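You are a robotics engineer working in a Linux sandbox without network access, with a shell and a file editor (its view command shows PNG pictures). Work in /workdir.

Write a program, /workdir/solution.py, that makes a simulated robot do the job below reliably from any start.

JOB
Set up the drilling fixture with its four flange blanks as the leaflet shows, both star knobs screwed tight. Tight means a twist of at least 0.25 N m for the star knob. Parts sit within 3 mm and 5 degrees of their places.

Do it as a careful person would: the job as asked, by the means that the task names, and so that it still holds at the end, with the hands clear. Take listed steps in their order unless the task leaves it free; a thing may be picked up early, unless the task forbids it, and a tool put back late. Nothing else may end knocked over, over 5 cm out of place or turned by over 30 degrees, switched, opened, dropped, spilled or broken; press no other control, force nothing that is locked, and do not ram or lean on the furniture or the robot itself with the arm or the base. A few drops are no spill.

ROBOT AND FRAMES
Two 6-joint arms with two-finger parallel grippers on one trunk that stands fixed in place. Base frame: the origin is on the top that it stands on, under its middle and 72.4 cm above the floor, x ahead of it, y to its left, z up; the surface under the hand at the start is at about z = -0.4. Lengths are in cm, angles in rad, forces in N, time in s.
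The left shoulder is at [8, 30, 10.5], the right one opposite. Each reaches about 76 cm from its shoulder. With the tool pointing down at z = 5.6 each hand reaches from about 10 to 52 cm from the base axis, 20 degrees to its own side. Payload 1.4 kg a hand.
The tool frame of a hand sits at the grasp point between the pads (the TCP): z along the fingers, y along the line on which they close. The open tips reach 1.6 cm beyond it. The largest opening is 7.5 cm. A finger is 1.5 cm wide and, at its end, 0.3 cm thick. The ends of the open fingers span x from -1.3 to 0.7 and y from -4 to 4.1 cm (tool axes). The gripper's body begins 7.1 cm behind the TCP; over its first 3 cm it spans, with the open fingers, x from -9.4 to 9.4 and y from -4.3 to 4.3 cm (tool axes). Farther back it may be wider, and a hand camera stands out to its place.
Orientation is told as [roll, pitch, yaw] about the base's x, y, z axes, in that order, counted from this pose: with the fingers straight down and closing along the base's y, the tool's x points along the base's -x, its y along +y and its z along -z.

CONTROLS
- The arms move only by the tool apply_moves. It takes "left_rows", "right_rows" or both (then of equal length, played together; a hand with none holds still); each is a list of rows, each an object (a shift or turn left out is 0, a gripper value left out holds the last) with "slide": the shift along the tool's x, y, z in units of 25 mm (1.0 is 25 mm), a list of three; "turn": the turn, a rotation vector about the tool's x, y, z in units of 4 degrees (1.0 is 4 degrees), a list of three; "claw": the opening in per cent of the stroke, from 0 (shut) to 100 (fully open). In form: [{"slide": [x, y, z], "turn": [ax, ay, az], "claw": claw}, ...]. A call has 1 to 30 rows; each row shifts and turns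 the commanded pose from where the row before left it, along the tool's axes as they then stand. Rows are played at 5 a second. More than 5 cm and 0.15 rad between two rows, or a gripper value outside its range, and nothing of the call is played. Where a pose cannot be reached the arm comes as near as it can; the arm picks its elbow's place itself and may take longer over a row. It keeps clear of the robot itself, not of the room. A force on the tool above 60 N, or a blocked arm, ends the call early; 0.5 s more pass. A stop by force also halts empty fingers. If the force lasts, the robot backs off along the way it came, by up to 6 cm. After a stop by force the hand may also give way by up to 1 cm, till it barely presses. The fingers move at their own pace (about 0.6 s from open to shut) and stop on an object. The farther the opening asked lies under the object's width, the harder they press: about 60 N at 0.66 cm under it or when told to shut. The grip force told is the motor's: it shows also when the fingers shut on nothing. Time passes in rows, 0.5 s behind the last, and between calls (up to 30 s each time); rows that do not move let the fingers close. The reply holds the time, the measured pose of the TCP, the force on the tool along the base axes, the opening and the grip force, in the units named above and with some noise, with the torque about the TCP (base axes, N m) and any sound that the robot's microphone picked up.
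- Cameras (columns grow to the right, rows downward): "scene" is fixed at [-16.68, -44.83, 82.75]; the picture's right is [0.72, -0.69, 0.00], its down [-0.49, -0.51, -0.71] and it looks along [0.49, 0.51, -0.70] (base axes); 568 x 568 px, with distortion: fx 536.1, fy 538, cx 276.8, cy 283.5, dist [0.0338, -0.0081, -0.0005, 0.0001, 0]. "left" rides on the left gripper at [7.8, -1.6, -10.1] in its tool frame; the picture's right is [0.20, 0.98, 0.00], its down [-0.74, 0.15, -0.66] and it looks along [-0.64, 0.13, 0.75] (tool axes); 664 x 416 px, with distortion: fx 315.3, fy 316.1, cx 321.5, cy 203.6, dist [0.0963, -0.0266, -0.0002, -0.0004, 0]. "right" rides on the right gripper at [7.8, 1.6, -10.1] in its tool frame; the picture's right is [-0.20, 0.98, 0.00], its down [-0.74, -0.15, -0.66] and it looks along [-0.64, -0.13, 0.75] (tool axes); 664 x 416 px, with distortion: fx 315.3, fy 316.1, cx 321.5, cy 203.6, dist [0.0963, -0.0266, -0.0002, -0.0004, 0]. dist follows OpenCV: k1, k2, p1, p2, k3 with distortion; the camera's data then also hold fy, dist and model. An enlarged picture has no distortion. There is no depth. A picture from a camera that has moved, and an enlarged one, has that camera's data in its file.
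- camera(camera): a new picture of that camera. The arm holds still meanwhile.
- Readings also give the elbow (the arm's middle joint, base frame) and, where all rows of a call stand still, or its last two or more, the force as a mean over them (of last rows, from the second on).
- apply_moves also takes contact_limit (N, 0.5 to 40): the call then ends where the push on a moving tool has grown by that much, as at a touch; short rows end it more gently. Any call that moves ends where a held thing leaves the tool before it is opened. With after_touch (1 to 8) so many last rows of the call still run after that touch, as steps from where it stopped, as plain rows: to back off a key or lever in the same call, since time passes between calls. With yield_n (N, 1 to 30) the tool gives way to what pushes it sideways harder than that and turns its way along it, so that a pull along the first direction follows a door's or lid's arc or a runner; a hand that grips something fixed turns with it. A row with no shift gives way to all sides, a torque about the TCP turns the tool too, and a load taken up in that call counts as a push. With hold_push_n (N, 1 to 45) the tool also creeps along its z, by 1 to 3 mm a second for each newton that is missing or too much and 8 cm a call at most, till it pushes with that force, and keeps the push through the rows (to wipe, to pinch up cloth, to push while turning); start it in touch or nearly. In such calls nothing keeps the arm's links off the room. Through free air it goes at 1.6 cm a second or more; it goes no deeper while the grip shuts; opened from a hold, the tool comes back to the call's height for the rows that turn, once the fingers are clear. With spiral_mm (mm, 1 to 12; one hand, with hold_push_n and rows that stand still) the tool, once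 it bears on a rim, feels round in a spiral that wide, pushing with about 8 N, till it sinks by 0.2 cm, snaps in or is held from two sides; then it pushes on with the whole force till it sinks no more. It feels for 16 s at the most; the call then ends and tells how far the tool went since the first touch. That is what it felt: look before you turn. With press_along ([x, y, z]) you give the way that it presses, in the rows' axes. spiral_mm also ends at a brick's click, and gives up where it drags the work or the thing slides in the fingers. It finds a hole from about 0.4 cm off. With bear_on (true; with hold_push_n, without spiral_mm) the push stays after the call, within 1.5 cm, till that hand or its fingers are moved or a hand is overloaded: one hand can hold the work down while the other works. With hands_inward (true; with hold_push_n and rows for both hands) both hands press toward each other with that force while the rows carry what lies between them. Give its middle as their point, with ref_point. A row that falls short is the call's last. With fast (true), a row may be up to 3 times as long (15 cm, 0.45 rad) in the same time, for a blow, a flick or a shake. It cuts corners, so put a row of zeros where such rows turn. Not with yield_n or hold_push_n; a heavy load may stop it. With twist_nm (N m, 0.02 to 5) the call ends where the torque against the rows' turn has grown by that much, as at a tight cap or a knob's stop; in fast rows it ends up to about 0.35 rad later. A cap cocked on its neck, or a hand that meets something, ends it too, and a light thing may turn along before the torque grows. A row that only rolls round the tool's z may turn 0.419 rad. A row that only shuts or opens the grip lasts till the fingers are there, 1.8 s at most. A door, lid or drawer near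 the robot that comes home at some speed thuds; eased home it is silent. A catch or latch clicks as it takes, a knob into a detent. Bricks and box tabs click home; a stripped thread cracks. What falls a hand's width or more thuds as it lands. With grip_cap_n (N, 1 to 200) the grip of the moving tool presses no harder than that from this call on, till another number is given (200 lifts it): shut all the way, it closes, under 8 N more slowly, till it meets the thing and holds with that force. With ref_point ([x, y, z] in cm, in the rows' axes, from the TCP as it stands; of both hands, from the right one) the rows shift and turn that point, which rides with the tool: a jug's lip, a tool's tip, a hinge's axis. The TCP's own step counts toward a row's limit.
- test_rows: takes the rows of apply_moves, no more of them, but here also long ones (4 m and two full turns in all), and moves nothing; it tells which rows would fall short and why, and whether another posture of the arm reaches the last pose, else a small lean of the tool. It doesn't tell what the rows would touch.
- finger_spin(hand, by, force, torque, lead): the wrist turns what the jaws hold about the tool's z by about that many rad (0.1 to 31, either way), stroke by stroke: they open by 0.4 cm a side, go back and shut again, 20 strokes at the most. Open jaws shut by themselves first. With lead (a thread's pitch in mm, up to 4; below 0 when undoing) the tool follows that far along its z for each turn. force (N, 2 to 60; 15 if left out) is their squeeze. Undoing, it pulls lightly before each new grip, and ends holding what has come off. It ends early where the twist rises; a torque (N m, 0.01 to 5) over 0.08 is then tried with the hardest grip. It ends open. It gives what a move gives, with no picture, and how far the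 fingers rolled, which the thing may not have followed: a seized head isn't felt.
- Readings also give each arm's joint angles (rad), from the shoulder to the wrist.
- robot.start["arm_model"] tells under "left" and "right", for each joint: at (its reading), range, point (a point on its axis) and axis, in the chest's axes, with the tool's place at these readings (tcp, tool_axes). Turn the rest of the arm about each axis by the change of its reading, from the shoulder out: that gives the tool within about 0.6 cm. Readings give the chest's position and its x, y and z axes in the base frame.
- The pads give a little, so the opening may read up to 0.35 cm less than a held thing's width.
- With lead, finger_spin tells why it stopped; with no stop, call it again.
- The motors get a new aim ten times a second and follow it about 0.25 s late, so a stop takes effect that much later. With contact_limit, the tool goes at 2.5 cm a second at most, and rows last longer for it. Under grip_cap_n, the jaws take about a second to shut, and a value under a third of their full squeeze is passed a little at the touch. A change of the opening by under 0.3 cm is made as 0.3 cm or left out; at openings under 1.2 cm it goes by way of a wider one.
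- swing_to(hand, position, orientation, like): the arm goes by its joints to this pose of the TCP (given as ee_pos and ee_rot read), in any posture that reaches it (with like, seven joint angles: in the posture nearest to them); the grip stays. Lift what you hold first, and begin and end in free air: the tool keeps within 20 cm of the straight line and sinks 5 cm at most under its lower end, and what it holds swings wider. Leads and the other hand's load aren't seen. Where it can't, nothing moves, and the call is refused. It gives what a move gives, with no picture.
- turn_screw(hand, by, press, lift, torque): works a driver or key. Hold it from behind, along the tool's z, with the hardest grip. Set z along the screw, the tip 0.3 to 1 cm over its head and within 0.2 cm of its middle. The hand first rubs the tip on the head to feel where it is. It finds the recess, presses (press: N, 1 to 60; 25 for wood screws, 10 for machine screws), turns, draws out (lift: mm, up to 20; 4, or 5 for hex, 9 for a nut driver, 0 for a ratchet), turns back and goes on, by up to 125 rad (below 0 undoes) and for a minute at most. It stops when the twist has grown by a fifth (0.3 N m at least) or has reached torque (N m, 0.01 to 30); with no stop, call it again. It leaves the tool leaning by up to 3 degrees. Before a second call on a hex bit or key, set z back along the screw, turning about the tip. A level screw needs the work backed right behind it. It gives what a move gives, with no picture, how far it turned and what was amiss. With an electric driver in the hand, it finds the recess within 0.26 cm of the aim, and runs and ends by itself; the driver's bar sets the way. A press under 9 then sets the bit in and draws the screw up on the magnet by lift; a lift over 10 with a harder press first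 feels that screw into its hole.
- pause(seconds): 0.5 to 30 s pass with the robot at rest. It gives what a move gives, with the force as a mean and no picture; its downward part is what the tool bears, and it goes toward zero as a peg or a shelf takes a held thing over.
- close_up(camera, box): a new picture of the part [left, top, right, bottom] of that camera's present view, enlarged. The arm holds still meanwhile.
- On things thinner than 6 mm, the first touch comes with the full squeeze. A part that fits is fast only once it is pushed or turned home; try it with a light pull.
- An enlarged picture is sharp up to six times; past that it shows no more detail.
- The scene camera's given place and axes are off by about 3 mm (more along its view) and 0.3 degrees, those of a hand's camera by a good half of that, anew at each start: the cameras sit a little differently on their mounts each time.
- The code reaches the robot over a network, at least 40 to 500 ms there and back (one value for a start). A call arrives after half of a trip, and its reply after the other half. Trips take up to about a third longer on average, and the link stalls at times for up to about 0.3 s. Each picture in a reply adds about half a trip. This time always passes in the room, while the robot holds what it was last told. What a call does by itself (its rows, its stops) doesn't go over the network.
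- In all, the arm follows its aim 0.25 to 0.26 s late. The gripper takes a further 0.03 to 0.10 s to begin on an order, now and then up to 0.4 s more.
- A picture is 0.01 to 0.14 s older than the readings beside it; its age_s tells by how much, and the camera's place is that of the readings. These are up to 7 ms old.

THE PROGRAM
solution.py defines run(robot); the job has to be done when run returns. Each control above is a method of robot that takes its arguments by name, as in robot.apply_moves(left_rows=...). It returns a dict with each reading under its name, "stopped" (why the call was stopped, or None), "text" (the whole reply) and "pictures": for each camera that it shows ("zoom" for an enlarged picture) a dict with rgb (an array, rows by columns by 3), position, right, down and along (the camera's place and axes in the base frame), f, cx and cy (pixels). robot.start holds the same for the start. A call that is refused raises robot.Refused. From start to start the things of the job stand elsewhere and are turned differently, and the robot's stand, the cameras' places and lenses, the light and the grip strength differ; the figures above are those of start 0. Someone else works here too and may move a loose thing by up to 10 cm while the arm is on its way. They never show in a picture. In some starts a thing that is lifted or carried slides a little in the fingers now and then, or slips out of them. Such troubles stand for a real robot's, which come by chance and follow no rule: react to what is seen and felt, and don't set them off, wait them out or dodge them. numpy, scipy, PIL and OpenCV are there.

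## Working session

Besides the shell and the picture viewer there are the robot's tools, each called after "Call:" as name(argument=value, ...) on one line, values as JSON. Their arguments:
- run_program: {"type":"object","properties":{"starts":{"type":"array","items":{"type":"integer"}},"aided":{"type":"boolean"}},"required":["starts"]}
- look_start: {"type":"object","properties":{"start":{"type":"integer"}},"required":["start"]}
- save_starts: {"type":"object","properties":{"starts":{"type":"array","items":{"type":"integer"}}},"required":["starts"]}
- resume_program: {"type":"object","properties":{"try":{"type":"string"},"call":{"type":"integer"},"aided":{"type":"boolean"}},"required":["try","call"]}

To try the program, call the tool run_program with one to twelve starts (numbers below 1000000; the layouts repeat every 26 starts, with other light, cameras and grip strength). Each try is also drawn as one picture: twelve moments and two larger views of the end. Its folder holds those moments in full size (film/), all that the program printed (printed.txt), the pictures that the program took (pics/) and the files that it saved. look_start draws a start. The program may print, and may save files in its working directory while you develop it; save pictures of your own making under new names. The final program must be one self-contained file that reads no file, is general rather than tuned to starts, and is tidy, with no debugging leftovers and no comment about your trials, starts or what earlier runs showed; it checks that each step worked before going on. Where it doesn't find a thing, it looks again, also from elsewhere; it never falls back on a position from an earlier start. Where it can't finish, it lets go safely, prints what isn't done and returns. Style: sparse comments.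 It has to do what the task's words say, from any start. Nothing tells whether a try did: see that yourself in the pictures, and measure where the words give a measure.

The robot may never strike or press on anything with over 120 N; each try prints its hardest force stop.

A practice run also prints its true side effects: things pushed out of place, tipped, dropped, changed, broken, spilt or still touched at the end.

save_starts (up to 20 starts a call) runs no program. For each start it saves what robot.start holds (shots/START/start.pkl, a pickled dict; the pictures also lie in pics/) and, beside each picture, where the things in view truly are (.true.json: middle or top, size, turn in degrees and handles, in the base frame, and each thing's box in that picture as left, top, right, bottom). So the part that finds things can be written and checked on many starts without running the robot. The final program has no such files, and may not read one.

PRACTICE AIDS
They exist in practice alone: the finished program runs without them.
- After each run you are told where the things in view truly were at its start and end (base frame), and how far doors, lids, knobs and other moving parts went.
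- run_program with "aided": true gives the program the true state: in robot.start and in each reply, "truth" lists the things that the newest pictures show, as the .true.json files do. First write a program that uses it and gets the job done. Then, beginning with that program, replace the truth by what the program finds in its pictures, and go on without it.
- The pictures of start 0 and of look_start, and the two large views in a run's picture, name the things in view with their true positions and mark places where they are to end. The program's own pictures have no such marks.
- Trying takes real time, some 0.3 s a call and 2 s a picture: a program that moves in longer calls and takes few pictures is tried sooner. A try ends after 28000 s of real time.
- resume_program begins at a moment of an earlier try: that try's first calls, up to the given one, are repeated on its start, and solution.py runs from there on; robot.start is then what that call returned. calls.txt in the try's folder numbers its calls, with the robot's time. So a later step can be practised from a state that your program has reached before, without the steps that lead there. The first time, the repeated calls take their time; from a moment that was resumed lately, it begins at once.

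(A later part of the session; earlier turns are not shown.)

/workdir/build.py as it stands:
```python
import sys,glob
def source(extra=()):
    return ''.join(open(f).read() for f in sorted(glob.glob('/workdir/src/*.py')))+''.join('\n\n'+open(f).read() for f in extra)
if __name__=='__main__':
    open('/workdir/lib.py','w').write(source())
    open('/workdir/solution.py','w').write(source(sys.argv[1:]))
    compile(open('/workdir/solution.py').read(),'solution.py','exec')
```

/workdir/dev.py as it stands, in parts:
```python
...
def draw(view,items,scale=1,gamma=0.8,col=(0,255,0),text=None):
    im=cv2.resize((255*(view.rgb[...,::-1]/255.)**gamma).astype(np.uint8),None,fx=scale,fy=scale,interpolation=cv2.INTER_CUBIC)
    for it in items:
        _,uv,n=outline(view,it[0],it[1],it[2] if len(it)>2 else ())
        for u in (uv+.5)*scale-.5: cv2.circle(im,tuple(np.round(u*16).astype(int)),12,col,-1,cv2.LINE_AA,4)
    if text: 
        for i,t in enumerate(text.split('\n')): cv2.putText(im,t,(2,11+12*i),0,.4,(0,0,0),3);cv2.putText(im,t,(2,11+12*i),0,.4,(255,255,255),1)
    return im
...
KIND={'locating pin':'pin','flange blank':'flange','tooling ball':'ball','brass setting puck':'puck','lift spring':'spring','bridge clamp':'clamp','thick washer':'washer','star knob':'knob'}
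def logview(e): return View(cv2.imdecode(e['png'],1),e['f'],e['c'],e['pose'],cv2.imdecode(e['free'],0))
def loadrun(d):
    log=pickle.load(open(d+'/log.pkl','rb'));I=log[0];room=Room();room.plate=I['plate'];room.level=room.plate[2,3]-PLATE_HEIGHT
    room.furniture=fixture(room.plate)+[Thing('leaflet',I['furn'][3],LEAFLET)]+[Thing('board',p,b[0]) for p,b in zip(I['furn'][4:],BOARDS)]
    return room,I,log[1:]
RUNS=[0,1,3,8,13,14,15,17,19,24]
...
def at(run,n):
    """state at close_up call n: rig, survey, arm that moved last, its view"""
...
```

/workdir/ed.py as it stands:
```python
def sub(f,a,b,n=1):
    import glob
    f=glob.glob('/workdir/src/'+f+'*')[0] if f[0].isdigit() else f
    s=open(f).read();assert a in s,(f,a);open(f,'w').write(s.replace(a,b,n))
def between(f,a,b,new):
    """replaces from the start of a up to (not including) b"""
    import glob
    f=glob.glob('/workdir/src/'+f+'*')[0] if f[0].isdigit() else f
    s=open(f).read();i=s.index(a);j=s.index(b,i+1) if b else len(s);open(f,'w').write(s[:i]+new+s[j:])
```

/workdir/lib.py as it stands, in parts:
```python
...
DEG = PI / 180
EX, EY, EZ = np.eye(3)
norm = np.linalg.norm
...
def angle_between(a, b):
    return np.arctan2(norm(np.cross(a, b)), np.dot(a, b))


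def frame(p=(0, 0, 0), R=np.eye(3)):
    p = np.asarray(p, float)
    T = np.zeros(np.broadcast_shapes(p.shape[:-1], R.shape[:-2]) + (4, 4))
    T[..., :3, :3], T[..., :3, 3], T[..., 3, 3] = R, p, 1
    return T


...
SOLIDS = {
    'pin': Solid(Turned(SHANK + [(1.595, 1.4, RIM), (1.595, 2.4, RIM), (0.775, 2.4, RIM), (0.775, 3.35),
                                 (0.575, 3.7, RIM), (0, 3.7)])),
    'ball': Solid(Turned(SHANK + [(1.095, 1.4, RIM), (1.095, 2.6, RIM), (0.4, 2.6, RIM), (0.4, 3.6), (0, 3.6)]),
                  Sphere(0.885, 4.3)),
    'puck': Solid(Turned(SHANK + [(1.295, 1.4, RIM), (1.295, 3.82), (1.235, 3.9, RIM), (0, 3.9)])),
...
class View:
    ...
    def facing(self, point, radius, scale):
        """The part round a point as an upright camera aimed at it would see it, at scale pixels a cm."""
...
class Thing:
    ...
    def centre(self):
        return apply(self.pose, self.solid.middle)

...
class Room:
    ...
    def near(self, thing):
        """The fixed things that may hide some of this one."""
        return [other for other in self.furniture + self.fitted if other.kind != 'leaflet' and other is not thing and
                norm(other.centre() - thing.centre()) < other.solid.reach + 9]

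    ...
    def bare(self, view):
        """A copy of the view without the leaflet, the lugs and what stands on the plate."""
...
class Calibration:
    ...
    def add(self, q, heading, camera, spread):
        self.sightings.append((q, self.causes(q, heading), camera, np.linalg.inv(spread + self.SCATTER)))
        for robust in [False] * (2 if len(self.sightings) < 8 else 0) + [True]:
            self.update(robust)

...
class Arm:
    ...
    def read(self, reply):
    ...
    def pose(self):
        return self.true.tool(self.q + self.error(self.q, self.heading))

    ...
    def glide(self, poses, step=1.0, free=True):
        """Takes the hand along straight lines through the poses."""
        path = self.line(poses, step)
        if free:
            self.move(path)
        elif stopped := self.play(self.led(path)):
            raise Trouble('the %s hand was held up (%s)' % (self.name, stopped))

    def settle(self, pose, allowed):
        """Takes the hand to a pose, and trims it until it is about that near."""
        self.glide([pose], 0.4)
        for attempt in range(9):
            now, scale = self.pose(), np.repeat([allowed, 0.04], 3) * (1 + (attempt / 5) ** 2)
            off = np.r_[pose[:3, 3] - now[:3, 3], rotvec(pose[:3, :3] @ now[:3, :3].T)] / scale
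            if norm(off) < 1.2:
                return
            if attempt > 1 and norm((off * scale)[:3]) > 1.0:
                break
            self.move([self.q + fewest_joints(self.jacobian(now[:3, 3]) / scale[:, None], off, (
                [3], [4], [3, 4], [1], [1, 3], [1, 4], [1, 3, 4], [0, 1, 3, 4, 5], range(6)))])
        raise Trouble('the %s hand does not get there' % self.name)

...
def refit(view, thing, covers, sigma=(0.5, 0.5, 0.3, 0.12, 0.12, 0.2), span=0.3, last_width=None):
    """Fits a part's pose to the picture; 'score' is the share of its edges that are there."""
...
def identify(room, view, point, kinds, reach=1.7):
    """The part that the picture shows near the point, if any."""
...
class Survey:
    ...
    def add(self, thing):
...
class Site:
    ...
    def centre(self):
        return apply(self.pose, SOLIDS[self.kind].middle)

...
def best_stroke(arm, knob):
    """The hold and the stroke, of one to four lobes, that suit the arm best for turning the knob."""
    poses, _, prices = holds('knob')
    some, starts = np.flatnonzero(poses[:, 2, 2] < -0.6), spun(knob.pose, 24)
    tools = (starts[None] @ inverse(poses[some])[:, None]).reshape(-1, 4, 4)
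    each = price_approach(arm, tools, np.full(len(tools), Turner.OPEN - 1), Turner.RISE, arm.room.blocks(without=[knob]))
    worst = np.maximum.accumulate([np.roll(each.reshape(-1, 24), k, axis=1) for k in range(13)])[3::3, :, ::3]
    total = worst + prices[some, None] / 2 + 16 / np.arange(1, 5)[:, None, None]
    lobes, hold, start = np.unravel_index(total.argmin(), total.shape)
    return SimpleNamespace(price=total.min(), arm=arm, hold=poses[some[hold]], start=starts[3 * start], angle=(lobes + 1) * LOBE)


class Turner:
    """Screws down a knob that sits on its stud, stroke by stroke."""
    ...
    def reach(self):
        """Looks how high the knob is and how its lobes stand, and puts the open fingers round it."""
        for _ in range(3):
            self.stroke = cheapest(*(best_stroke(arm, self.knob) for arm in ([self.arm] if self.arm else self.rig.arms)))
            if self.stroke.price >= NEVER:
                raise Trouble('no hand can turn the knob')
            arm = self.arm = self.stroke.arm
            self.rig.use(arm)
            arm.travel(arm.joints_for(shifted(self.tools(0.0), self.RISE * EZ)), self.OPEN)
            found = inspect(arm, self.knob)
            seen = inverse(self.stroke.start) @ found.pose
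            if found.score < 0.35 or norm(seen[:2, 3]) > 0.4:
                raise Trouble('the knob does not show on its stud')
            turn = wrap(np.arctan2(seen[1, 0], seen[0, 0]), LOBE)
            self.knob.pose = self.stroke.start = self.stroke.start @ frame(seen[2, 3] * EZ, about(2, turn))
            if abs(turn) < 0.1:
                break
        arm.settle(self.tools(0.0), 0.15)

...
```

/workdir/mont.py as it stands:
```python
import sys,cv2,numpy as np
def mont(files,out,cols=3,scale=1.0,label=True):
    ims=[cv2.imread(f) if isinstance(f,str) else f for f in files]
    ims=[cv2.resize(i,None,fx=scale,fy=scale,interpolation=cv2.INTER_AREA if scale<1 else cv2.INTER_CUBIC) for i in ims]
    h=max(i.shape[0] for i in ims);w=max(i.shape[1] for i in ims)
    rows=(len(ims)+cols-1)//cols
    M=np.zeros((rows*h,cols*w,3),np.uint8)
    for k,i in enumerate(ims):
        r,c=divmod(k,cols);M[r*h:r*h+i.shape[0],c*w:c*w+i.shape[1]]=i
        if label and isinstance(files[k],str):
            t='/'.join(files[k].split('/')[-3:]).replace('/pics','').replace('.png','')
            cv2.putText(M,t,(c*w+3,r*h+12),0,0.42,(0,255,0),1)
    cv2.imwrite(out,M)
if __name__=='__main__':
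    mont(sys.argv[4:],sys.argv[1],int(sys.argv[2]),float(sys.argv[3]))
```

```bash
cd /workdir && cat src/75_survey.py
```

```text
# ---------------------------------------------------------------- keeping track of the parts

COUNTS = {'pin': 4, 'ball': 1, 'puck': 1, 'spring': 2, 'flange': 4, 'clamp': 2, 'washer': 2, 'knob': 2}


def crossing(first, second):
    """Where the lines of sight of two sightings pass each other, and how closely."""
    rays = unit([first.centre() - first.eye, second.centre() - second.eye])
    A = rays.T * [1, -1]
    along = np.linalg.solve(A.T @ A + 0.02 * np.eye(2), A.T @ (second.centre() - first.centre()))
    ends = np.array([first.centre(), second.centre()]) + np.clip(along, -2.6, 2.6)[:, None] * rays
    return ends.mean(0), norm(ends[0] - ends[1])


class Survey:
    """Gathers sightings from all cameras and keeps the likeliest ones as the room's loose parts."""
    SURE, SETTLED = 0.16, 0.5

    def __init__(self, rig):
        self.rig, self.room, self.sightings, self.refuted, self.last_taken = rig, rig.room, [], [], None
        cells = np.array(list(itertools.product(np.arange(-63, 64, 3.0), np.arange(-45, 43, 3.0), [-PLATE_HEIGHT])))
        cells[(abs(cells[:, :2]) < np.divide(PLATE_SIZE, 2)).all(1), 2] = 0
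        cells = cells[self.room.is_open(apply(self.room.plate, cells))]
        self.cells = apply(self.room.plate, cells)
        self.likely = np.exp(-(cells[:, 0] / 50) ** 4 - (cells[:, 1] / 33) ** 4) + 0.02
        self.unseen = self.likely.copy()

    def wanted(self, kind):
        taken = self.room.fitted + [arm.held for arm in self.rig.arms if arm.held]
        return COUNTS[kind] - sum(thing.kind == kind for thing in taken)

    def missing(self):
        return [kind for kind in COUNTS if
                sum(thing.kind == kind and thing.weight > self.SURE for thing in self.room.loose) < self.wanted(kind)]

    def choose(self):
        self.room.loose = chosen = []
        for thing in sorted(self.sightings, key=lambda t: -t.weight):
            if sum(other.kind == thing.kind for other in chosen) < self.wanted(thing.kind) and not any(
                    block.distance(thing.centre()) < -0.1 or norm(other.centre()[:2] - thing.centre()[:2]) < 1
                    for other in chosen for block in other.blocks()):
                chosen.append(thing)

    def add(self, thing):
        thing.quality *= 0.4 ** sum(t.kind == thing.kind and norm(t.centre() - thing.centre()) < 2 for t in self.refuted)
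        thing.weight, thing.surprises = thing.quality, 0
        for other in self.sightings:
            middle, gap = crossing(thing, other)
            if other.kind == thing.kind and gap < 1.1:
                apart = norm(thing.centre() - other.centre())
                both = other.weight + thing.weight * (norm(thing.eye - other.eye) > 3)
                other.weight = max(other.weight, thing.weight, min(both, 2.5 * max(other.quality, thing.quality)))
                if thing.quality > other.quality:
                    other.pose, other.quality, other.eye = thing.pose, thing.quality, thing.eye
                if apart > 1:
                    other.pose = shifted(other.pose, middle - other.centre())
                break
        else:
            self.sightings.append(thing)
        self.choose()

    def forget(self, thing):
        self.sightings = [other for other in self.sightings if other is not thing and (
            other in self.room.loose or norm(other.centre() - thing.centre()) > 3)]
        self.choose()

    def refute(self, thing):
        self.refuted.append(thing)
        self.forget(thing)
        self.doubt(thing.centre(), 10)

    def doubt(self, point, radius):
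        """Marks the surroundings of a point as not yet seen."""
        self.unseen = np.maximum(self.unseen, 2 / (1 + (norm((self.cells - point)[:, :2], axis=1) / radius) ** 3))

    def visible(self, view):
        eye = view.pose[:3, 3]
        ring = self.cells[:, None] + np.array([(1.5, 0, 0), (-1.5, 0, 0), (0, 1.5, 0), (0, -1.5, 0), (0, 0, 3)])
        shown = view.shows(view.project(ring)).all(1) & (apply(inverse(view.pose), self.cells)[:, 2] > 8)
        lines = self.cells[:, None] + np.array([1, 2.5, 4])[:, None] * unit(eye - self.cells)[:, None]
        for thing in self.room.furniture:
            if thing.kind in ('plate', 'board'):
                shown &= (thing.blocks()[0].distance(lines + 0.5 * EZ) > 0).all(1) | (
                    thing.blocks()[0].distance(self.cells + 0.5 * EZ) < 0)
        return shown * np.clip(view.f / norm(self.cells - eye, axis=1) / 7 - 0.65, 0, 0.9)

    def note(self, view):
        room, bare = self.room, self.room.bare(view)
        known = [thing for thing in room.loose if thing.weight > self.SETTLED]
        for thing in search(room, bare, notable_points(room, bare), list(filter(self.wanted, COUNTS)), known, 0.38):
            self.add(thing)
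        if room.fitted and self.last_taken in self.missing():
            points = fixture_points(room, view, self.last_taken)
            for thing in search(room, unexplained(room, view), points, [self.last_taken], known, 0.45):
                self.add(thing)
        self.unseen *= 1 - self.visible(bare)

    def from_above(self):
        """Searches enlarged scene pictures of what is not yet seen."""
        waiting = self.unseen * self.room.bare(self.rig.overlook()).shows(self.rig.scene.project(self.cells + EZ))
        while waiting.max() > 0.3 and self.missing():
            uv = self.rig.scene.project(self.cells)
            middle = np.argmax((cdist(uv, uv, 'chebyshev') < 80) @ waiting)
            view = self.rig.overlook(self.cells[middle], 100 / self.rig.scene.f * apply(
                inverse(self.rig.scene.pose), self.cells[middle])[2])
            self.note(view)
            waiting[(abs(uv - uv[middle]) < 80).all(1)] = 0
        for thing in list(self.room.loose):
            if thing.weight < self.SURE:
                self.note(self.rig.overlook(thing.centre(), 2 * thing.solid.reach))

    def from_nearby(self):
        """Takes a hand camera to where it sees most of what is not yet seen."""
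        options = []
        for cell in self.rig.random.choice(len(self.cells), 6, p=self.unseen ** 2 / (self.unseen ** 2).sum()):
            for arm in self.rig.arms:
                for q in arm.viewpoints(self.cells[cell], 20, 40, 100)[:6]:
                    options.append((self.unseen @ self.visible(arm.outlook(q)) / (1 + 0.1 * abs(q - arm.q).max()), arm, q))
        for _, arm, q in sorted(options, key=lambda option: -option[0])[:5]:
            with contextlib.suppress(Trouble):
                self.rig.use(arm)
                arm.travel(q)
                return self.note(arm.look())
        return None

    def complete(self, kinds=tuple(COUNTS), views=20):
        """Looks on until all parts of these kinds are found."""
        for count in range(views):
            if set(kinds) & set(self.missing()):
                if count == 10:
                    self.unseen = np.maximum(self.unseen, self.likely)
                    for arm in self.rig.arms:
                        self.rig.use(arm)
                if count in (0, 10):
                    self.from_above()
                else:
                    self.from_nearby()
        return not set(kinds) & set(self.missing())


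def find_fixture(rig):
    """Finds the plate and the leaflet, and by them the wall behind the table."""
    room = rig.room
    for choice in (0, 1, 3, -2):
        for arm in rig.arms:
            arm.rest = arm.resting_postures()[choice]
            arm.park()
        whole = rig.overlook()
        plate = find_plate(rig, whole)
        if plate is not None:
            room.plate, room.level = plate, plate[2, 3] - PLATE_HEIGHT
            room.furniture = fixture(plate) + [find_leaflet(room, [whole])]
            return
    if room.plate is None:
        raise Trouble('the fixture plate is not in sight')


def look_round(rig):
    """Finds the furniture, calibrates both arms on the plate and takes stock of the parts."""
    room = rig.room
    for arm in rig.arms:
        arm.travel(np.r_[arm.q[0], arm.FOLDED[1:]])
    # The arms stay folded until the wall is known; after that they can clear the view better.
    find_fixture(rig)
    find_fixture(rig)
    places = [apply(room.plate, (28 * side, 7, -1)) for _, side in BOARDS]
    boards = [find_board(room, rig.overlook(place, 22), *board) for place, board in zip(places, BOARDS)]
    views = []
    for arm in sorted(rig.arms, key=lambda a: -norm(a.true.base - room.plate[:3, 3])):
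        views += arm.calibrate()
        for k, place in enumerate(places):
            for q in arm.viewpoints(place, 30, 45)[:2]:
                if boards[k][0] < 0.5:
                    with contextlib.suppress(Trouble):
                        arm.travel(q)
                        boards[k] = max(boards[k], find_board(room, arm.look(), *BOARDS[k]), key=lambda pair: pair[0])
        arm.park()
    room.origin = np.mean([arm.calibration.values[:3] for arm in rig.arms], axis=0)
    room.furniture += [board for score, board in boards if score > 0.25]
    survey = Survey(rig)
    survey.from_above()
    for view in views:
        if survey.missing():
            survey.note(view)
    survey.complete()
    room.unknown_height = 0
    return survey
```

```bash
cd /workdir && python build.py && cat > t_det.py <<'EOF'
import os;os.environ['OPENBLAS_NUM_THREADS']='1'
from dev import *
from multiprocessing import Pool
cv2.setNumThreads(1)
def one(s):
    room,I,log=loadrun(f'runs/011_start{s}');T=[t for t in I['truth'].values() if t['name'] in KIND];C=np.array([t['centre'] for t in T]);out=[]
    for i,e in enumerate(log):
        if e['tag'] not in sys.argv[2:] or 't' not in e or KIND.get(e['t']['name']) not in sys.argv[1].split(','): continue
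        v=room.bare(logview(e))
        f=identify(room,v,np.array(e['t']['centre']),list(SOLIDS))
        k=KIND[e['t']['name']]
        out.append((s,i,e['tag'],k,f and f.kind,f and round(f.score,2),f and round(norm(f.centre()-e['t']['centre']),1),f and round(angle_between(f.pose[:3,2],EZ)/DEG)))
    return out
if __name__=='__main__':
    with Pool(2) as p: R=sum(p.map(one,RUNS),[])
    for k in sys.argv[1].split(','):
        Q=[r for r in R if r[3]==k];ok=[r for r in Q if r[4]==k and r[6]<2]
        print(k,len(ok),'/',len(Q),'score',np.percentile([r[5] for r in ok],[0,10,50,90]),'tilts',sorted(r[7] for r in ok if r[7]>12))
        for r in Q:
            if r not in ok: print('  ',r)
EOF
time python t_det.py clamp,washer,spring close zoom
```

```text
clamp 38 / 40 score [0.43  0.767 0.875 0.92 ] tilts [26, 36, 36, 36, 40, 40, 41, 179]
   (19, 22, 'zoom', 'clamp', 'clamp', np.float64(0.64), np.float64(5.9), 179)
   (24, 25, 'zoom', 'clamp', None, None, None, None)
washer 38 / 39 score [0.39  0.55  0.67  0.906] tilts [14, 15, 17]
   (3, 26, 'zoom', 'washer', None, None, None, None)
spring 40 / 40 score [0.62  0.679 0.785 0.85 ] tilts []
real	0m22.472s
user	0m40.106s
sys	0m0.642s
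```

```bash
cd /workdir && grep -n "does not get there" runs/030_*/log.txt runs/029_*/log.txt | cut -c1-120; cat lg.sh t_m.py
```

```text
runs/030_start42/log.txt:474:706 1271s PRINT Trying again: the left hand does not get there
runs/030_start45/log.txt:295:454 766s PRINT Trying again: the left hand does not get there
runs/030_start50/log.txt:169:249 545s PRINT Trying again: the left hand does not get there
runs/030_start51/log.txt:327:492 718s PRINT Trying again: the right hand does not get there
runs/029_start0/log.txt:351:521 825s PRINT Trying again: the left hand does not get there
runs/029_start0/log.txt:420:637 1037s PRINT Trying again: the left hand does not get there
runs/029_start0/log.txt:495:731 1283s PRINT Trying again: the left hand does not get there
runs/029_start39/log.txt:418:596 1190s PRINT Trying again: the left hand does not get there
# lg.sh run first last [exclude]
awk -v a=$2 -v b=$3 '$1>=a && $1<=b' runs/$1/log.txt | grep -v -E "${4:-zzzz}" | cut -c1-${5:-150}
from dev import *
r,a0,b0=sys.argv[1],int(sys.argv[2]),int(sys.argv[3])
M=pickle.load(open(f'runs/{r}/moves.pkl','rb'));rig,s=offline(f'runs/{r}/state.pkl')
k=lambda x:' '.join('%4.0f'%(1000*v) for v in x)
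for m in M:
    if a0<=m['n']<=b0:
        a=rig.arms[m['arm']=='right'];w=m['want'][-1] if m['want'] is not None else m['q1']
        print(m['n'],'want',k(w-m['q0']),'|miss',k(m['q1']-w),'|lag',k(m['cmd'][-1]-m['q1']),'|mm',(10*(a.true.tool(m['q1'])-a.true.tool(w))[:3,3]).round(1))
```

```bash
cd /workdir && ./lg.sh 030_start42 696 712 swing 140; python t_m.py 030_start42 697 707; echo; ./lg.sh 030_start45 444 456 zz 140;  python t_m.py 030_start45 447 454
```

```text
701 1264s   travel left lag 4. 28. -28. 12. 7. 15.;
702 1264s     plate 0.74 211 corr 1.5 -0.6 0.4;
703 1264s   DONE knob 0.77 1.00 0.1 -0. -0. -0.5 0.7 2.4;
706 1271s PRINT Trying again: the left hand does not get there
709 1277s   travel left lag -7. 31. -28. -13. -17. -12.;
710 1277s     plate 0.77 205 corr 0. -0.5 0.8;
711 1277s   DONE knob 0.84 1.00 -0.1 -0.4 -0.4 -0.4 -0.1 -0.4;
697 want  108    6  -17   18  279 3022 |miss    0    0    0    0    0    0 |lag    8  -12    3   12   12   16 |mm [0. 0. 0.]
698 want   -0    0    0   -2   -1    0 |miss    0    0    0    0    0    0 |lag    1   -3   -3    3   -0   -1 |mm [0. 0. 0.]
699 want    0   -2  -78   93   -1   -1 |miss    0    0    0    0    0    0 |lag   -0   16  -32   15   -1   -0 |mm [0. 0. 0.]
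700 want    1   12  -28    4    1    7 |miss   -0  -11   11    2   -0   -5 |lag    4   28  -28   12    7   15 |mm [-3.3  1.5  0.7]
703 want    3   11   89  -98    3   50 |miss   -3  -26  -16   41   -4  -15 |lag    7   47   27  -53    8   26 |mm [-7.   1.3 12.2]
704 want    0   38    0  -27   10    0 |miss   -1  -37   -0   27  -10   -2 |lag    1   62   -3  -42   22    3 |mm [-7.   1.1 12.1]
705 want    0   37    0  -27   12    0 |miss    1  -37    0   27  -12   -0 |lag   -0   70   -3  -47   30    1 |mm [-6.9  1.2 12. ]
706 want   -1   -3   -0    2   -0    0 |miss    0    0    0    0    0    0 |lag    1   12   -3   -7    4    1 |mm [0. 0. 0.]
707 want   -1    1  -37   45    0   -0 |miss    0    0    0    0    0    0 |lag    1   28  -32   18    4    2 |mm [0. 0. 0.]

444 751s   travel left lag -10. 25. -15. 14. -17. -11.;
445 751s   spot clamp 0.81 0.92 moved -0.16 0. 0.01; tilt 2 low 1.01
447 753s   spot clamp 0.84 1.00 moved 0.04 0.12 0.14; tilt 1 low 1.17
454 766s PRINT Trying again: the left hand does not get there
454 766s PICK clamp right 27.4 -21.8 1.9; lean -0 w 2.6 price 10.4 -> 26.1 -5.5 -0.8;
455 773s   travel left lag 16. -12. 18. 15. 12. 10.;
456 778s   travel right lag 1. 15. 10. -16. -9. 17.;
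447 want   -3    1   63  -25    2    2 |miss    2    2    7  -23   -2   -1 |lag   -5    6    6   -8   12    8 |mm [ 2.3 -2.6 -1.3]
448 want    0   -5    0   17    0    0 |miss    2  -15   -2    5   -2   -2 |lag   -1  -35   -1   12    4    4 |mm [0.9 0.  8.4]
449 want    0   16    0    0    0    0 |miss   -0  -15    6   -5    1    2 |lag    1   36   -9   -1    1    1 |mm [ 0.2 -0.6  6.1]
450 want    0   11    0    0    0    0 |miss    1  -10    5   -6   -0   -1 |lag   -0   37   -8    0    1    3 |mm [ 0.8 -0.6  4.3]
451 want    0    8    0    0    0    0 |miss   -0    5   -2    1   -0   -0 |lag    1   29   -0   -7    2    2 |mm [-0.4  0.  -2.4]
452 want    0   -5    0    0    0    0 |miss    0  -24    9   -3   -0    2 |lag    0  -21  -11   -3    2    1 |mm [ 0.1 -0.2 10.2]
453 want   -4   32 -128  122   11   -1 |miss    0    0    0    0    0    0 |lag   -7   36  -37   31   15    8 |mm [0. 0. 0.]
454 want 1932 -1445 1210  485  651  934 |miss   -8    3   -9   -1    4    7 |lag   16  -12   18   15   12   10 |mm [1.8 1.1 1.8]
```

```bash
cd /workdir && python - <<'EOF'
from ed import *
sub('60','''        self.glide([pose], 0.4)
        for attempt in range(9):''','''        self.glide([pose], 0.4)
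        gaps = [0]
        for attempt in range(9):''')
sub('60','''            if attempt > 1 and norm((off * scale)[:3]) > 1.0:
                break''','''            gaps.append(norm(pose[:3, 3] - now[:3, 3]))
            if min(gaps[-2:]) > 1.0:
                break''')
sub('87','np.full(len(tools), Turner.OPEN - 1)','np.full(len(tools), Turner.OPEN)')
sub('87','self.RISE * EZ)), self.OPEN)','self.RISE * EZ)), self.OPEN + 1)')
EOF
python build.py; ./lg.sh 030_start45 404 420 zz 140; cat src/40_view.py | sed -n 95,174p
```

```text
406 684s     plate 0.80 322 corr 0.7 0.1 -0.5;
407 684s   DONE flange 0.70 1.00 -0.2 0.1 -0.1 -0.3 0.1 0. ;
407 684s PICK clamp left 27.9 -20.6 1.7; lean 38 w 2.6 price 3.6 -> -7. 0. 3.6;
408 692s   travel right lag -4. -8. 13. 17. -13. -18.;
409 698s   travel left lag -1. 13. 21. -29. -20. -13.;
411 698s   note 33. -9. 10.; []
411 698s   spot clamp 0.24 0.85 moved 0.08 -0.51 0.02; tilt 4 low 0.95
411 698s PRINT Trying again: the clamp is not where it was
411 698s PICK clamp left 22.4 -19. 0.8; lean 30 w 2.6 price 6.5 -> 7. -0. 3.6;
412 706s   travel left lag 9. -5. -2. -8. 12. 10.;
413 706s   spot clamp 0.82 0.81 moved 0.25 0.39 1.01; tilt 3 low 1.05
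415 709s   spot clamp 0.81 0.99 moved -0.16 -0.02 0.04; tilt 2 low 1.09
416 711s   settle -0.8 1. -0.2 -0.4 0.1 0.1;
419 715s   held 0.58 0.67 change -0.3 -0. 0.3 -0.2 -0.8 0.2; vs plan -0.4 -0. 1.1; open 2.57
420 719s   travel left lag 6. -28. 3. -33. 19. 14.;
        return cv2.GaussianBlur(field, (0, 0), blur) * np.float32(np.hypot(1, blur))


def blank_view(picture):
    return View(picture['rgb'], picture['f'], (picture['cx'], picture['cy']), camera_pose(picture))


def outline(view, solid, pose, others=()):
    """The edges of a solid that the view shows: their points, pixels and normals."""
    eye = view.pose[:3, 3]
    points, along = solid.edges(apply(inverse(pose), eye))
    world = apply(pose, points)
    uv = view.project(world)
    tangent = view.project(apply(pose, points + 0.01 * along)) - uv
    shown = view.shows(uv) & (apply(inverse(view.pose), world)[:, 2] > 3)
    for other, at in others:
        shown[shown] = ~other.hides(apply(inverse(at), world[shown]), apply(inverse(at), eye))
    return points[shown], uv[shown], unit(tangent[shown, ::-1] * [1, -1])


def doubled(normals):
    return np.stack([normals[..., 0] ** 2 - normals[..., 1] ** 2, 2 * normals[..., 0] * normals[..., 1]], -1)


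def edges_across(view, uv, normals, span):
    """Along each normal: the offsets of the edges that cross it, and their clearness from 0 to 1."""
    offsets = np.arange(-int(span) - 1, int(span) + 2)
    power = (sample(view.slopes(), uv[:, None] + offsets[:, None] * normals[:, None]) * doubled(normals)[:, None]).sum(2)
    height = np.sqrt(np.maximum(power, 0))
    before, at, after = height[:, :-2], height[:, 1:-1], height[:, 2:]
    peak = (at > before) & (at >= after)
    fine = 0.5 * (after - before) / np.maximum(2 * at - before - after, 1e-6)
    rival = ndimage.maximum_filter1d(at, 9, axis=1)
    return offsets[1:-1] + fine * peak, peak * at ** 2 / (at ** 2 + 1 + 0.08 * rival ** 2) * 1.08


class Fit:
    """'score' is the share of the edges that are there, 'weakest' the same for the worst direction."""

    def __init__(self, x, spread, weights, normals):
        self.x, self.spread, self.count = x, spread, len(weights)
        self.score = weights.sum() / max(self.count, 8)
        shares = (normals @ circle(1, 0, 9)[0][:8, :2].T) ** 2
        self.weakest = (weights @ shares / (shares.sum(0) + 3)).min()


def fit_edges(scene, sigma, span, start=None, last_width=1.0):
    """Finds the values x that lay the edges of scene(x) on those in its pictures.

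    scene(x) lists (view, camera pose, solid, its pose, what may hide it); sigma holds the
    expected size of each value, span the expected error in pixels.
    """
    sigma = np.asarray(sigma, float)
    x = np.zeros(len(sigma)) if start is None else np.array(start, float)
    prior = np.diag(sigma ** -2.0)
    widths = [last_width] * 2
    while widths[0] < span:
        widths.insert(0, widths[0] * 1.7)
    for width in widths:
        varied = [scene(x + 1e-4 * e) for e in np.eye(len(x))]
        rows = []
        for k, (view, camera, solid, pose, others) in enumerate(scene(x)):
            back = view.pose @ inverse(camera)
            points, uv, normals = outline(view, solid, back @ pose, [(s, back @ at) for s, at in others])
            moved = [view.pixels(apply(inverse(v[k][1]) @ v[k][3], points)) - uv for v in varied]
            rows.append(((np.array(moved) * normals).sum(2).T / 1e-4, normals,
                         *edges_across(view, uv, normals, 2.5 * width + 1)))
        J, normals, offsets, clear = (np.vstack(column) for column in zip(*rows))
        if len(J) < 8:
            return Fit(x, np.diag(sigma ** 2), np.zeros(len(J)), normals)
        step, each = np.zeros(len(x)), np.arange(len(J))
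        for _ in range(4):
            weights = clear * np.exp(-0.5 * ((offsets - (J @ step)[:, None]) / width) ** 2)
            best = weights.argmax(1)
            weight = weights[each, best]
            weighted = J.T * weight / (1.5 * width) ** 2
            information = weighted @ J + prior
            step = np.linalg.solve(information, weighted @ offsets[each, best] - prior @ x)
        x = x + step
    return Fit(x, np.linalg.inv(information), weight, normals)
```

```bash
cd /workdir && cat > t_a.py <<'EOF'
from dev import *
rig,s,a,v=at('030_start45',410)
room=rig.room
t=min([t for t in room.loose if t.kind=='clamp'],key=lambda t:norm(t.centre()-[27.9,-20.6,1.7]))
v=room.bare(v);near=v.facing(t.centre(),1.5*t.solid.reach,24);ims=[]
for sh in (0,-1.2,1.2):
    f=refit(near,Thing('clamp',t.pose@frame(sh*EX)),room.near(t));print(sh,f.score,f.shown,f.centre(),angle_between(f.pose[:3,2],EZ)/DEG)
    ims.append(draw(near,[(f.solid,f.pose)]))
f=identify(room,v,t.centre(),['clamp'],2.2)
if f: print(f.score,f.centre());ims.append(draw(near,[(f.solid,f.pose)]))
cv2.imwrite('/tmp/a.png',cv2.resize(np.hstack(ims),None,fx=.7,fy=.7))
EOF
python t_a.py
```

```text
0 0.246015260909026 0.8021390374331551 [ 28.044 -21.034   1.759] 4.508929171846741
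-1.2 0.37565736548929834 0.786096256684492 [ 28.102 -20.925   1.841] 5.714069422614012
1.2 0.6833579031170578 0.9197860962566845 [ 27.496 -21.923   1.761] 3.8364487147663673
0.7889696142021879 [ 22.289 -18.767   1.713]
```

View /tmp/a.png

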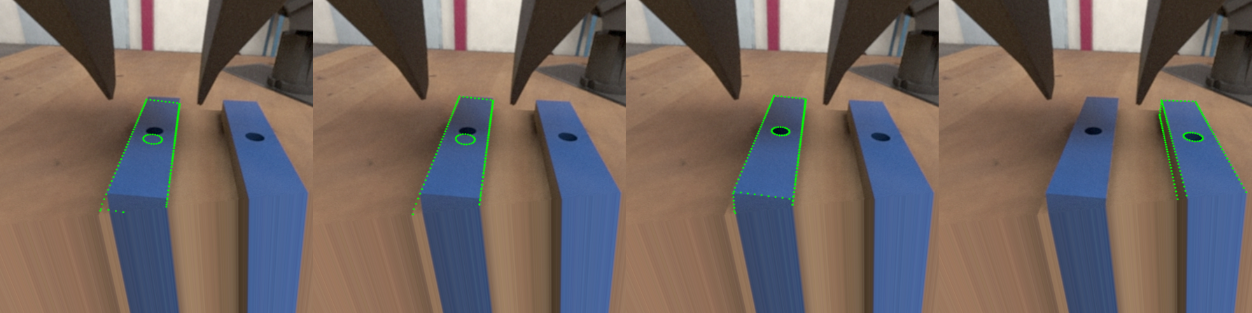

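```bash
cd /workdir && python - <<'EOF'
from ed import *
between('85','''    found = refit(near, thing, room.near(thing))
    if found.score < 0.7:''','''    if thing.kind == 'pin' or''','''    starts = [thing.pose @ frame(x * EX) for x in ((0, -1.2, 1.2) if thing.kind == 'clamp' else [0])]
    found = max((refit(near, Thing(thing.kind, pose), room.near(thing)) for pose in starts), key=lambda t: t.merit)
    rival = found.score < 0.7 and identify(room, view, centre, [thing.kind], 2.2)
    if rival and rival.merit > 1.1 * found.merit and all(
            norm(other.centre() - rival.centre()) > 1.5 for other in room.loose
            if other is not thing and other.kind == thing.kind):
        found = rival
''')
EOF
python build.py; cat src/10_base.py src/25_clear.py src/50_room.py
```

```text
"""Sets up the drilling fixture as its leaflet shows. Lengths are in cm, angles in rad."""
import contextlib
import copy
import functools
import itertools
from types import SimpleNamespace

import cv2
import numpy as np
from scipy import ndimage
from scipy.optimize import linear_sum_assignment
from scipy.spatial import ConvexHull
from scipy.spatial.distance import cdist
from scipy.spatial.transform import Rotation

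PI = np.pi
DEG = PI / 180
EX, EY, EZ = np.eye(3)
norm = np.linalg.norm


# ---------------------------------------------------------------- geometry

def unit(v):
    v = np.asarray(v, float)
    return v / np.maximum(norm(v, axis=-1, keepdims=True), 1e-12)


def wrap(angle, period=2 * PI):
    return (angle + period / 2) % period - period / 2


def rot(vector):
    return cv2.Rodrigues(np.asarray(vector, float))[0]


def rotvec(R):
    return Rotation.from_matrix(R).as_rotvec()


def about(axis, angle):
    """Rotation matrices about the coordinate axis 0, 1 or 2 for any array of angles."""
    c, s = np.cos(angle), np.sin(angle)
    i, j = (axis + 1) % 3, (axis + 2) % 3
    R = np.zeros(np.shape(angle) + (3, 3))
    R[..., axis, axis] = 1
    R[..., i, i] = R[..., j, j] = c
    R[..., j, i], R[..., i, j] = s, -s
    return R


def turn_onto(a, b):
    """The smallest rotation that takes direction a to direction b."""
    axis = np.cross(a, b)
    return rot(unit(axis) * np.arctan2(norm(axis), np.dot(a, b)))


def angle_between(a, b):
    return np.arctan2(norm(np.cross(a, b)), np.dot(a, b))


def frame(p=(0, 0, 0), R=np.eye(3)):
    p = np.asarray(p, float)
    T = np.zeros(np.broadcast_shapes(p.shape[:-1], R.shape[:-2]) + (4, 4))
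    T[..., :3, :3], T[..., :3, 3], T[..., 3, 3] = R, p, 1
    return T


def inverse(T):
    R = np.swapaxes(T[..., :3, :3], -1, -2)
    return frame(-(R @ T[..., :3, 3:])[..., 0], R)


def apply(T, points):
    return np.asarray(points, float) @ T[:3, :3].T + T[:3, 3]


def shifted(T, by):
    return frame(T[..., :3, 3] + by, T[..., :3, :3])


def blend(A, B, s):
    R = A[:3, :3] @ rot(s * rotvec(A[:3, :3].T @ B[:3, :3]))
    return frame(A[:3, 3] + s * (B[:3, 3] - A[:3, 3]), R)


def difference(A, B):
    """Shift and turn that lead from pose A to pose B, in A's axes."""
    D = inverse(A) @ B
    return np.r_[D[:3, 3], rotvec(D[:3, :3])]


def nudged(T, step):
    return T @ frame(step[:3], rot(step[3:6]))


# ---------------------------------------------------------------- clearance

def beads(a, b, radius, count):
    return np.c_[np.linspace(a, b, count), np.full(count, radius)]


FINGER_SECTIONS = [(1.6, -0.7, 0.3), (0.8, -1.3, 0.42), (0, -1.9, 0.56), (-1.1, -2.8, 0.75), (-2.6, -4.3, 1.35),
                   (-4.1, -5.9, 2.0), (-5.1, -9.5, 2.4)]
FINGER = np.vstack([beads((0.6, y, z), (rear, y, z), 0, int(2.2 - rear / 1.4))
                    for z, rear, thickness in FINGER_SECTIONS for y in (0, thickness)])
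PALM = np.vstack([beads((x, -3.1, -7.4), (x, 3.1, -7.4), 1.45, 4) for x in (-0.7, -4.5, -8.4)] +
                 [beads((-4.41, 0, -11), (-4.41, 0, -17), 3.2, 3), beads((0, 0, -10.5), (5, 0, -10.5), 1.6, 3),
                  beads((7.9, -1.6, -10.6), (7.9, 1.6, -10.6), 1.85, 2)])
LINKS = [np.vstack([beads((0, 0, 0), (0, 0, 22), 4.2, 6), [0, 0, 26.4, 5.2]]),
         np.vstack([[-5, 0, 5, 5], beads((-4.5, 0, 8), (0, 0, 25.2), 3.8, 6)]),
         np.array([[0, 0, -3, 3.6], [4.5, 0, -3, 3.2], [6.5, 0, -7.4, 3.9]])]
HAND_ROUGHLY = np.array([[-4.4, 0, -14, 4], [-4.4, 0, -6.5, 7.8], [0, 0, -1.5, 5.6], [2, 0, -11, 2.5], [7, 0, -10.6, 3.8]])
FINGER_RIDGES = [[(0.57, 0.26, 1.6), (0.59, 0.73, -1.11), (0.62, 1.74, -3.6)],
                 [(0.57, 0.26, 1.6), (0.57, 0, 1.6), (-0.57, 0, 1.6), (-2.32, 0, -0.6), (-4.64, 0.2, -3)]]


def finger_pieces(opening):
    """Corners of convex pieces that cover the fingers and the gripper's body."""
    sections = [(1.7, -0.62, 0.33), (-1.1, -2.9, 0.84), (-4.6, -6.5, 2.45), (-7, -9.5, 2.6)]
    corners = np.array([[(x, y + opening / 2, z) for x in (0.68, rear) for y in (-0.07, thickness)]
                        for z, rear, thickness in sections])
    pieces = [np.vstack(pair) * [1, side, 1] for pair in zip(corners, corners[1:]) for side in (1, -1)]
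    return pieces + [np.array(list(itertools.product((1, -9), (-6, 6), (-5.5, -8))))]


def carried(solid, pose):
    hull = solid.hull[::len(solid.hull) // 24 + 1]
    return placed(pose, np.c_[hull, np.zeros(len(hull))])


def hand_beads(opening):
    finger = FINGER + [0, opening / 2, 0, 0]
    return np.vstack([finger, finger * [1, -1, 1, 1], PALM])


def placed(T, spheres):
    """Spheres (x, y, z, radius) carried along by any array of poses."""
    centres = spheres[:, :3] @ np.swapaxes(T[..., :3, :3], -1, -2) + T[..., None, :3, 3]
    return np.concatenate([centres, np.broadcast_to(spheres[:, 3:], centres.shape[:-1] + (1,))], -1)


class Block:
    """A box with three half sides, or a cylinder with a radius and a half height."""

    def __init__(self, pose, half):
        self.pose, self.half, self.reach = pose, np.array(half, float), norm(half)

    def moved(self, T):
        return Block(T @ self.pose, self.half)

    def distance(self, points):
        p = (points - self.pose[:3, 3]) @ self.pose[:3, :3]
        if len(self.half) == 2:
            p = np.stack([np.hypot(p[..., 0], p[..., 1]), p[..., 2]], -1)
        beyond = abs(p) - self.half
        return norm(np.maximum(beyond, 0), axis=-1) + np.minimum(beyond.max(-1), 0)


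def column(radius, low, high, at=(0, 0)):
    return Block(frame([*at, (low + high) / 2]), (radius, (high - low) / 2))


def slab(length, width, low, high, at=(0, 0)):
    return Block(frame([*at, (low + high) / 2]), (length / 2, width / 2, (high - low) / 2))


def clearance(spheres, blocks, enough=4.0):
    """For each set of spheres, its least distance from the blocks."""
    flat = spheres.reshape(-1, 4)
    gaps = np.full(len(flat), enough)
    for block in blocks:
        offset = flat[:, :3] - block.pose[:3, 3]
        near = np.einsum('ij,ij->i', offset, offset) < (block.reach + enough + flat[:, 3]) ** 2
        gaps[near] = np.minimum(gaps[near], block.distance(flat[near, :3]) - flat[near, 3])
    return gaps.reshape(spheres.shape[:-1]).min(-1)


def gap_between(spheres, others):
    apart = cdist(spheres.reshape(-1, 4)[:, :3], others[:, :3]) - others[:, 3]
    return (apart.min(1).reshape(spheres.shape[:-1]) - spheres[..., 3]).min(-1)


UPPER_ARM = [slab(8.2, 5.4, 0, 30), Block(frame(R=about(0, PI / 2)), (4.4, 3.3))]
ARM_BASES = [slab(9.2, width, -1, top, (6, y)) for width, top in ((22, 2), (18.8, 6.3)) for y in (30, -30)]
POLE = np.vstack([[0, 0, 3, 6], beads((0, 0, 8), (-15.6, 0, 55), 3.4, 17), beads((-15.6, 0, 57), (-11, 0, 66), 6.5, 3)])
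STAND = [column(5.6, -1, 9), slab(9, 22, -1, 1, (5.2, 30)), slab(9, 22, -1, 1, (5.2, -30)),
         slab(7.6, 9, 0, 9, (6, 30)), slab(7.6, 9, 0, 9, (6, -30))]


# ---------------------------------------------------------------- the room

class Trouble(Exception):
    """A step did not work."""


class Thing:
    def __init__(self, kind, pose, solid=None):
        self.kind, self.pose, self.solid = kind, pose, solid or SOLIDS[kind]

    def centre(self):
        return apply(self.pose, self.solid.middle)

    def flipped(self):
        heights = self.solid.pieces[0].corners()[:, 2]
        return Thing(self.kind, self.pose @ frame((heights.min() + heights.max()) * EZ, about(0, PI)))

    def blocks(self):
        return [block.moved(self.pose) for block in self.solid.blocks]


def fixture(plate):
    return [Thing('plate', plate, PLATE)] + [Thing('stud', plate @ frame([*at, 0]), STUD) for at in STUDS]


def staged(view, camera, things, covers=()):
    """The things as fit_edges takes them."""
    return [(view, camera, thing.solid, thing.pose, [(t.solid, t.pose) for t in [*things, *covers] if t is not thing])
            for thing in things]


class Room:
    def __init__(self):
        self.level, self.origin, self.plate = -0.4, np.zeros(3), None
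        self.furniture, self.loose, self.fitted = [], [], []
        self.unknown_height = 6.5

    def things(self):
        return self.furniture + self.loose + self.fitted

    def near(self, thing):
        """The fixed things that may hide some of this one."""
        return [other for other in self.furniture + self.fitted if other.kind != 'leaflet' and other is not thing and
                norm(other.centre() - thing.centre()) < other.solid.reach + 9]

    def is_open(self, points):
        """Which points lie where a part may be: within reach, off the robot and not behind the leaflet."""
        reach = np.hypot(points[:, 0] - 6, abs(points[:, 1]) - 30)
        good = (reach < 74) & (reach > 4.5) & (norm(points[:, :2], axis=1) > 5.5)
        good &= (abs(apply(inverse(self.plate), points)[:, :2]) < [64, 46]).all(1)
        for thing in self.furniture:
            if thing.kind == 'leaflet':
                local = apply(inverse(thing.pose), points)
                good &= (local[:, 2] > -0.5) | (abs(local[:, 0]) > 21 - local[:, 2] / 2)
        return good

    def over_plate(self, point):
        return (abs(apply(inverse(self.plate), point)[:2]) < np.divide(PLATE_SIZE, 2)).all()

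    def gap_to_fitted(self, points):
        return min((block.distance(points).min() for thing in self.fitted for block in thing.blocks()), default=9)

    def has_room_for(self, thing):
        """Whether a sighted thing neither is a fitted part nor reaches into one."""
        sight = unit(thing.centre() - thing.eye)
        return (self.gap_to_fitted(thing.centre()) > -0.4 and self.gap_to_fitted(apply(thing.pose, thing.solid.hull)) > -0.9 and
                all(norm(np.cross(t.centre() - thing.eye, sight)) > 0.7 for t in self.fitted if t.kind == thing.kind))

    def bare(self, view):
        """A copy of the view without the leaflet, the lugs and what stands on the plate."""
        view = View(view.rgb, view.f, view.centre, view.pose, view.free.copy())
        for thing in self.furniture + self.fitted:
            if thing.kind not in ('plate', 'board'):
                view.hide(apply(thing.pose, thing.solid.hull + 0.15 * np.sign(thing.solid.hull - thing.solid.middle)))
        for side in (-1, 1):
            view.hide(apply(self.plate, LUG * [side, 1, 1]))
        return view

    def walls(self):
        """The wall behind the table, which runs about as the plate and the leaflet do."""
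        feet = [thing.pose @ frame(R=about(0, -LEAFLET_SLOPE)) for thing in self.furniture if thing.kind == 'leaflet']
        return [slab(300, 40, -99, 99, (0, 42.5)).moved(blend(self.plate @ frame(22.5 * EY), foot, 0.5)) for foot in feet]

    def blocks(self, without=()):
        fixed = [slab(400, 400, self.level - 50, self.level + self.unknown_height)] + [block.moved(frame(self.origin)) for block in STAND]
        return fixed + self.walls() + [block for thing in self.things() if thing not in without for block in thing.blocks()]
```

```bash
cd /workdir && cat > lint.py <<'EOF'
import ast,re,collections,glob,sys
s=open('lib.py').read();T=ast.parse(s)
cnt=collections.Counter(re.findall(r'[A-Za-z_]\w*',re.sub(r'"""[\s\S]*?"""|#.*','',s)))
names=set()
for n in ast.walk(T):
    if isinstance(n,(ast.FunctionDef,ast.ClassDef)): names.add(n.name)
    elif isinstance(n,ast.Name) and isinstance(n.ctx,ast.Store): names.add(n.id)
    elif isinstance(n,ast.Attribute) and isinstance(n.ctx,ast.Store): names.add(n.attr)
    elif isinstance(n,ast.alias): names.add(n.asname or n.name)
print('once',[n for n in names if cnt[n]<2])
loads={n.attr for n in ast.walk(T) if isinstance(n,ast.Attribute) and isinstance(n.ctx,ast.Load)}
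print('attr never read',{n.attr for n in ast.walk(T) if isinstance(n,ast.Attribute) and isinstance(n.ctx,ast.Store)}-loads)
for f in ast.walk(T):
    if isinstance(f,ast.FunctionDef):
        L={n.id for n in ast.walk(f) if isinstance(n,ast.Name) and isinstance(n.ctx,ast.Load)}
        S={n.id for n in ast.walk(f) if isinstance(n,ast.Name) and isinstance(n.ctx,ast.Store)}|{a.arg for a in f.args.args}
        u=S-L-{'_','self'}
        if u: print(f.name,'unused',u)
for f in sorted(glob.glob('src/*.py')):
    for i,l in enumerate(open(f)):
        if len(l)>121: print(f[4:6],i+1,len(l)-1, l.strip()[:40] if len(sys.argv)<2 else l.rstrip())
EOF
python lint.py
```

```text
once ['run']
attr never read set()
find_leaflet unused {'fit'}
edges unused {'eye'}
25 19 123 HAND_ROUGHLY = np.array([[-4.4, 0, -14, 
40 122 121 power = (sample(view.slopes(), uv[:, Non
50 68 128 return (self.gap_to_fitted(thing.centre(
50 84 122 return [slab(300, 40, -99, 99, (0, 42.5)
50 87 138 fixed = [slab(400, 400, self.level - 50,
50 88 124 return fixed + self.walls() + [block for
58 24 125 return tuple(np.clip(q, np.maximum(self.
58 37 131 plain = sorted((a + b[::-1] for a, b in 
58 45 142 aim = rng.uniform([min(self.ends[:, 0]) 
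60 27 127 self.calibration = Calibration(self.nomi
60 82 123 robot = np.vstack([POLE + [*self.room.or
60 86 131 as_read = np.minimum(clearance(placed(in
60 108 124 """Rows are steps from the commanded pos
60 214 125 return sorted((np.array([self.side * yaw
60 250 122 lines = [(np.array(line) + [0, self.open
60 263 124 fit = locate_camera(view, fixture(room.p
65 8 121 found = [(pose, outline(wide, solid, pos
65 70 128 guesses = sweep(whole, PLATE, frame([0, 
70 20 124 view = View(np.zeros((201, 201, 1), np.u
70 166 123 variety = cv2.GaussianBlur(norm(field, a
70 195 125 cv2.polylines(view.free, [np.int32(np.ro
70 202 129 spots = list(itertools.product(*((np.ara
75 47 121 thing.quality *= 0.4 ** sum(t.kind == th
75 120 123 options.append((self.unseen @ self.visib
80 43 136 found.append((pose, max(width, 2.2), pri
85 124 125 square = swayed(held.solid, held.pose, n
87 19 129 return SimpleNamespace(price=total.min()
87 35 121 self.stroke = cheapest(*(best_stroke(arm
87 100 138 self.arm.glide([shifted(self.arm.pose(),
90 22 123 best = min((moves[i][j] for i, j in pair
90 30 128 move = cheapest(*(planner.carry(site, to
```

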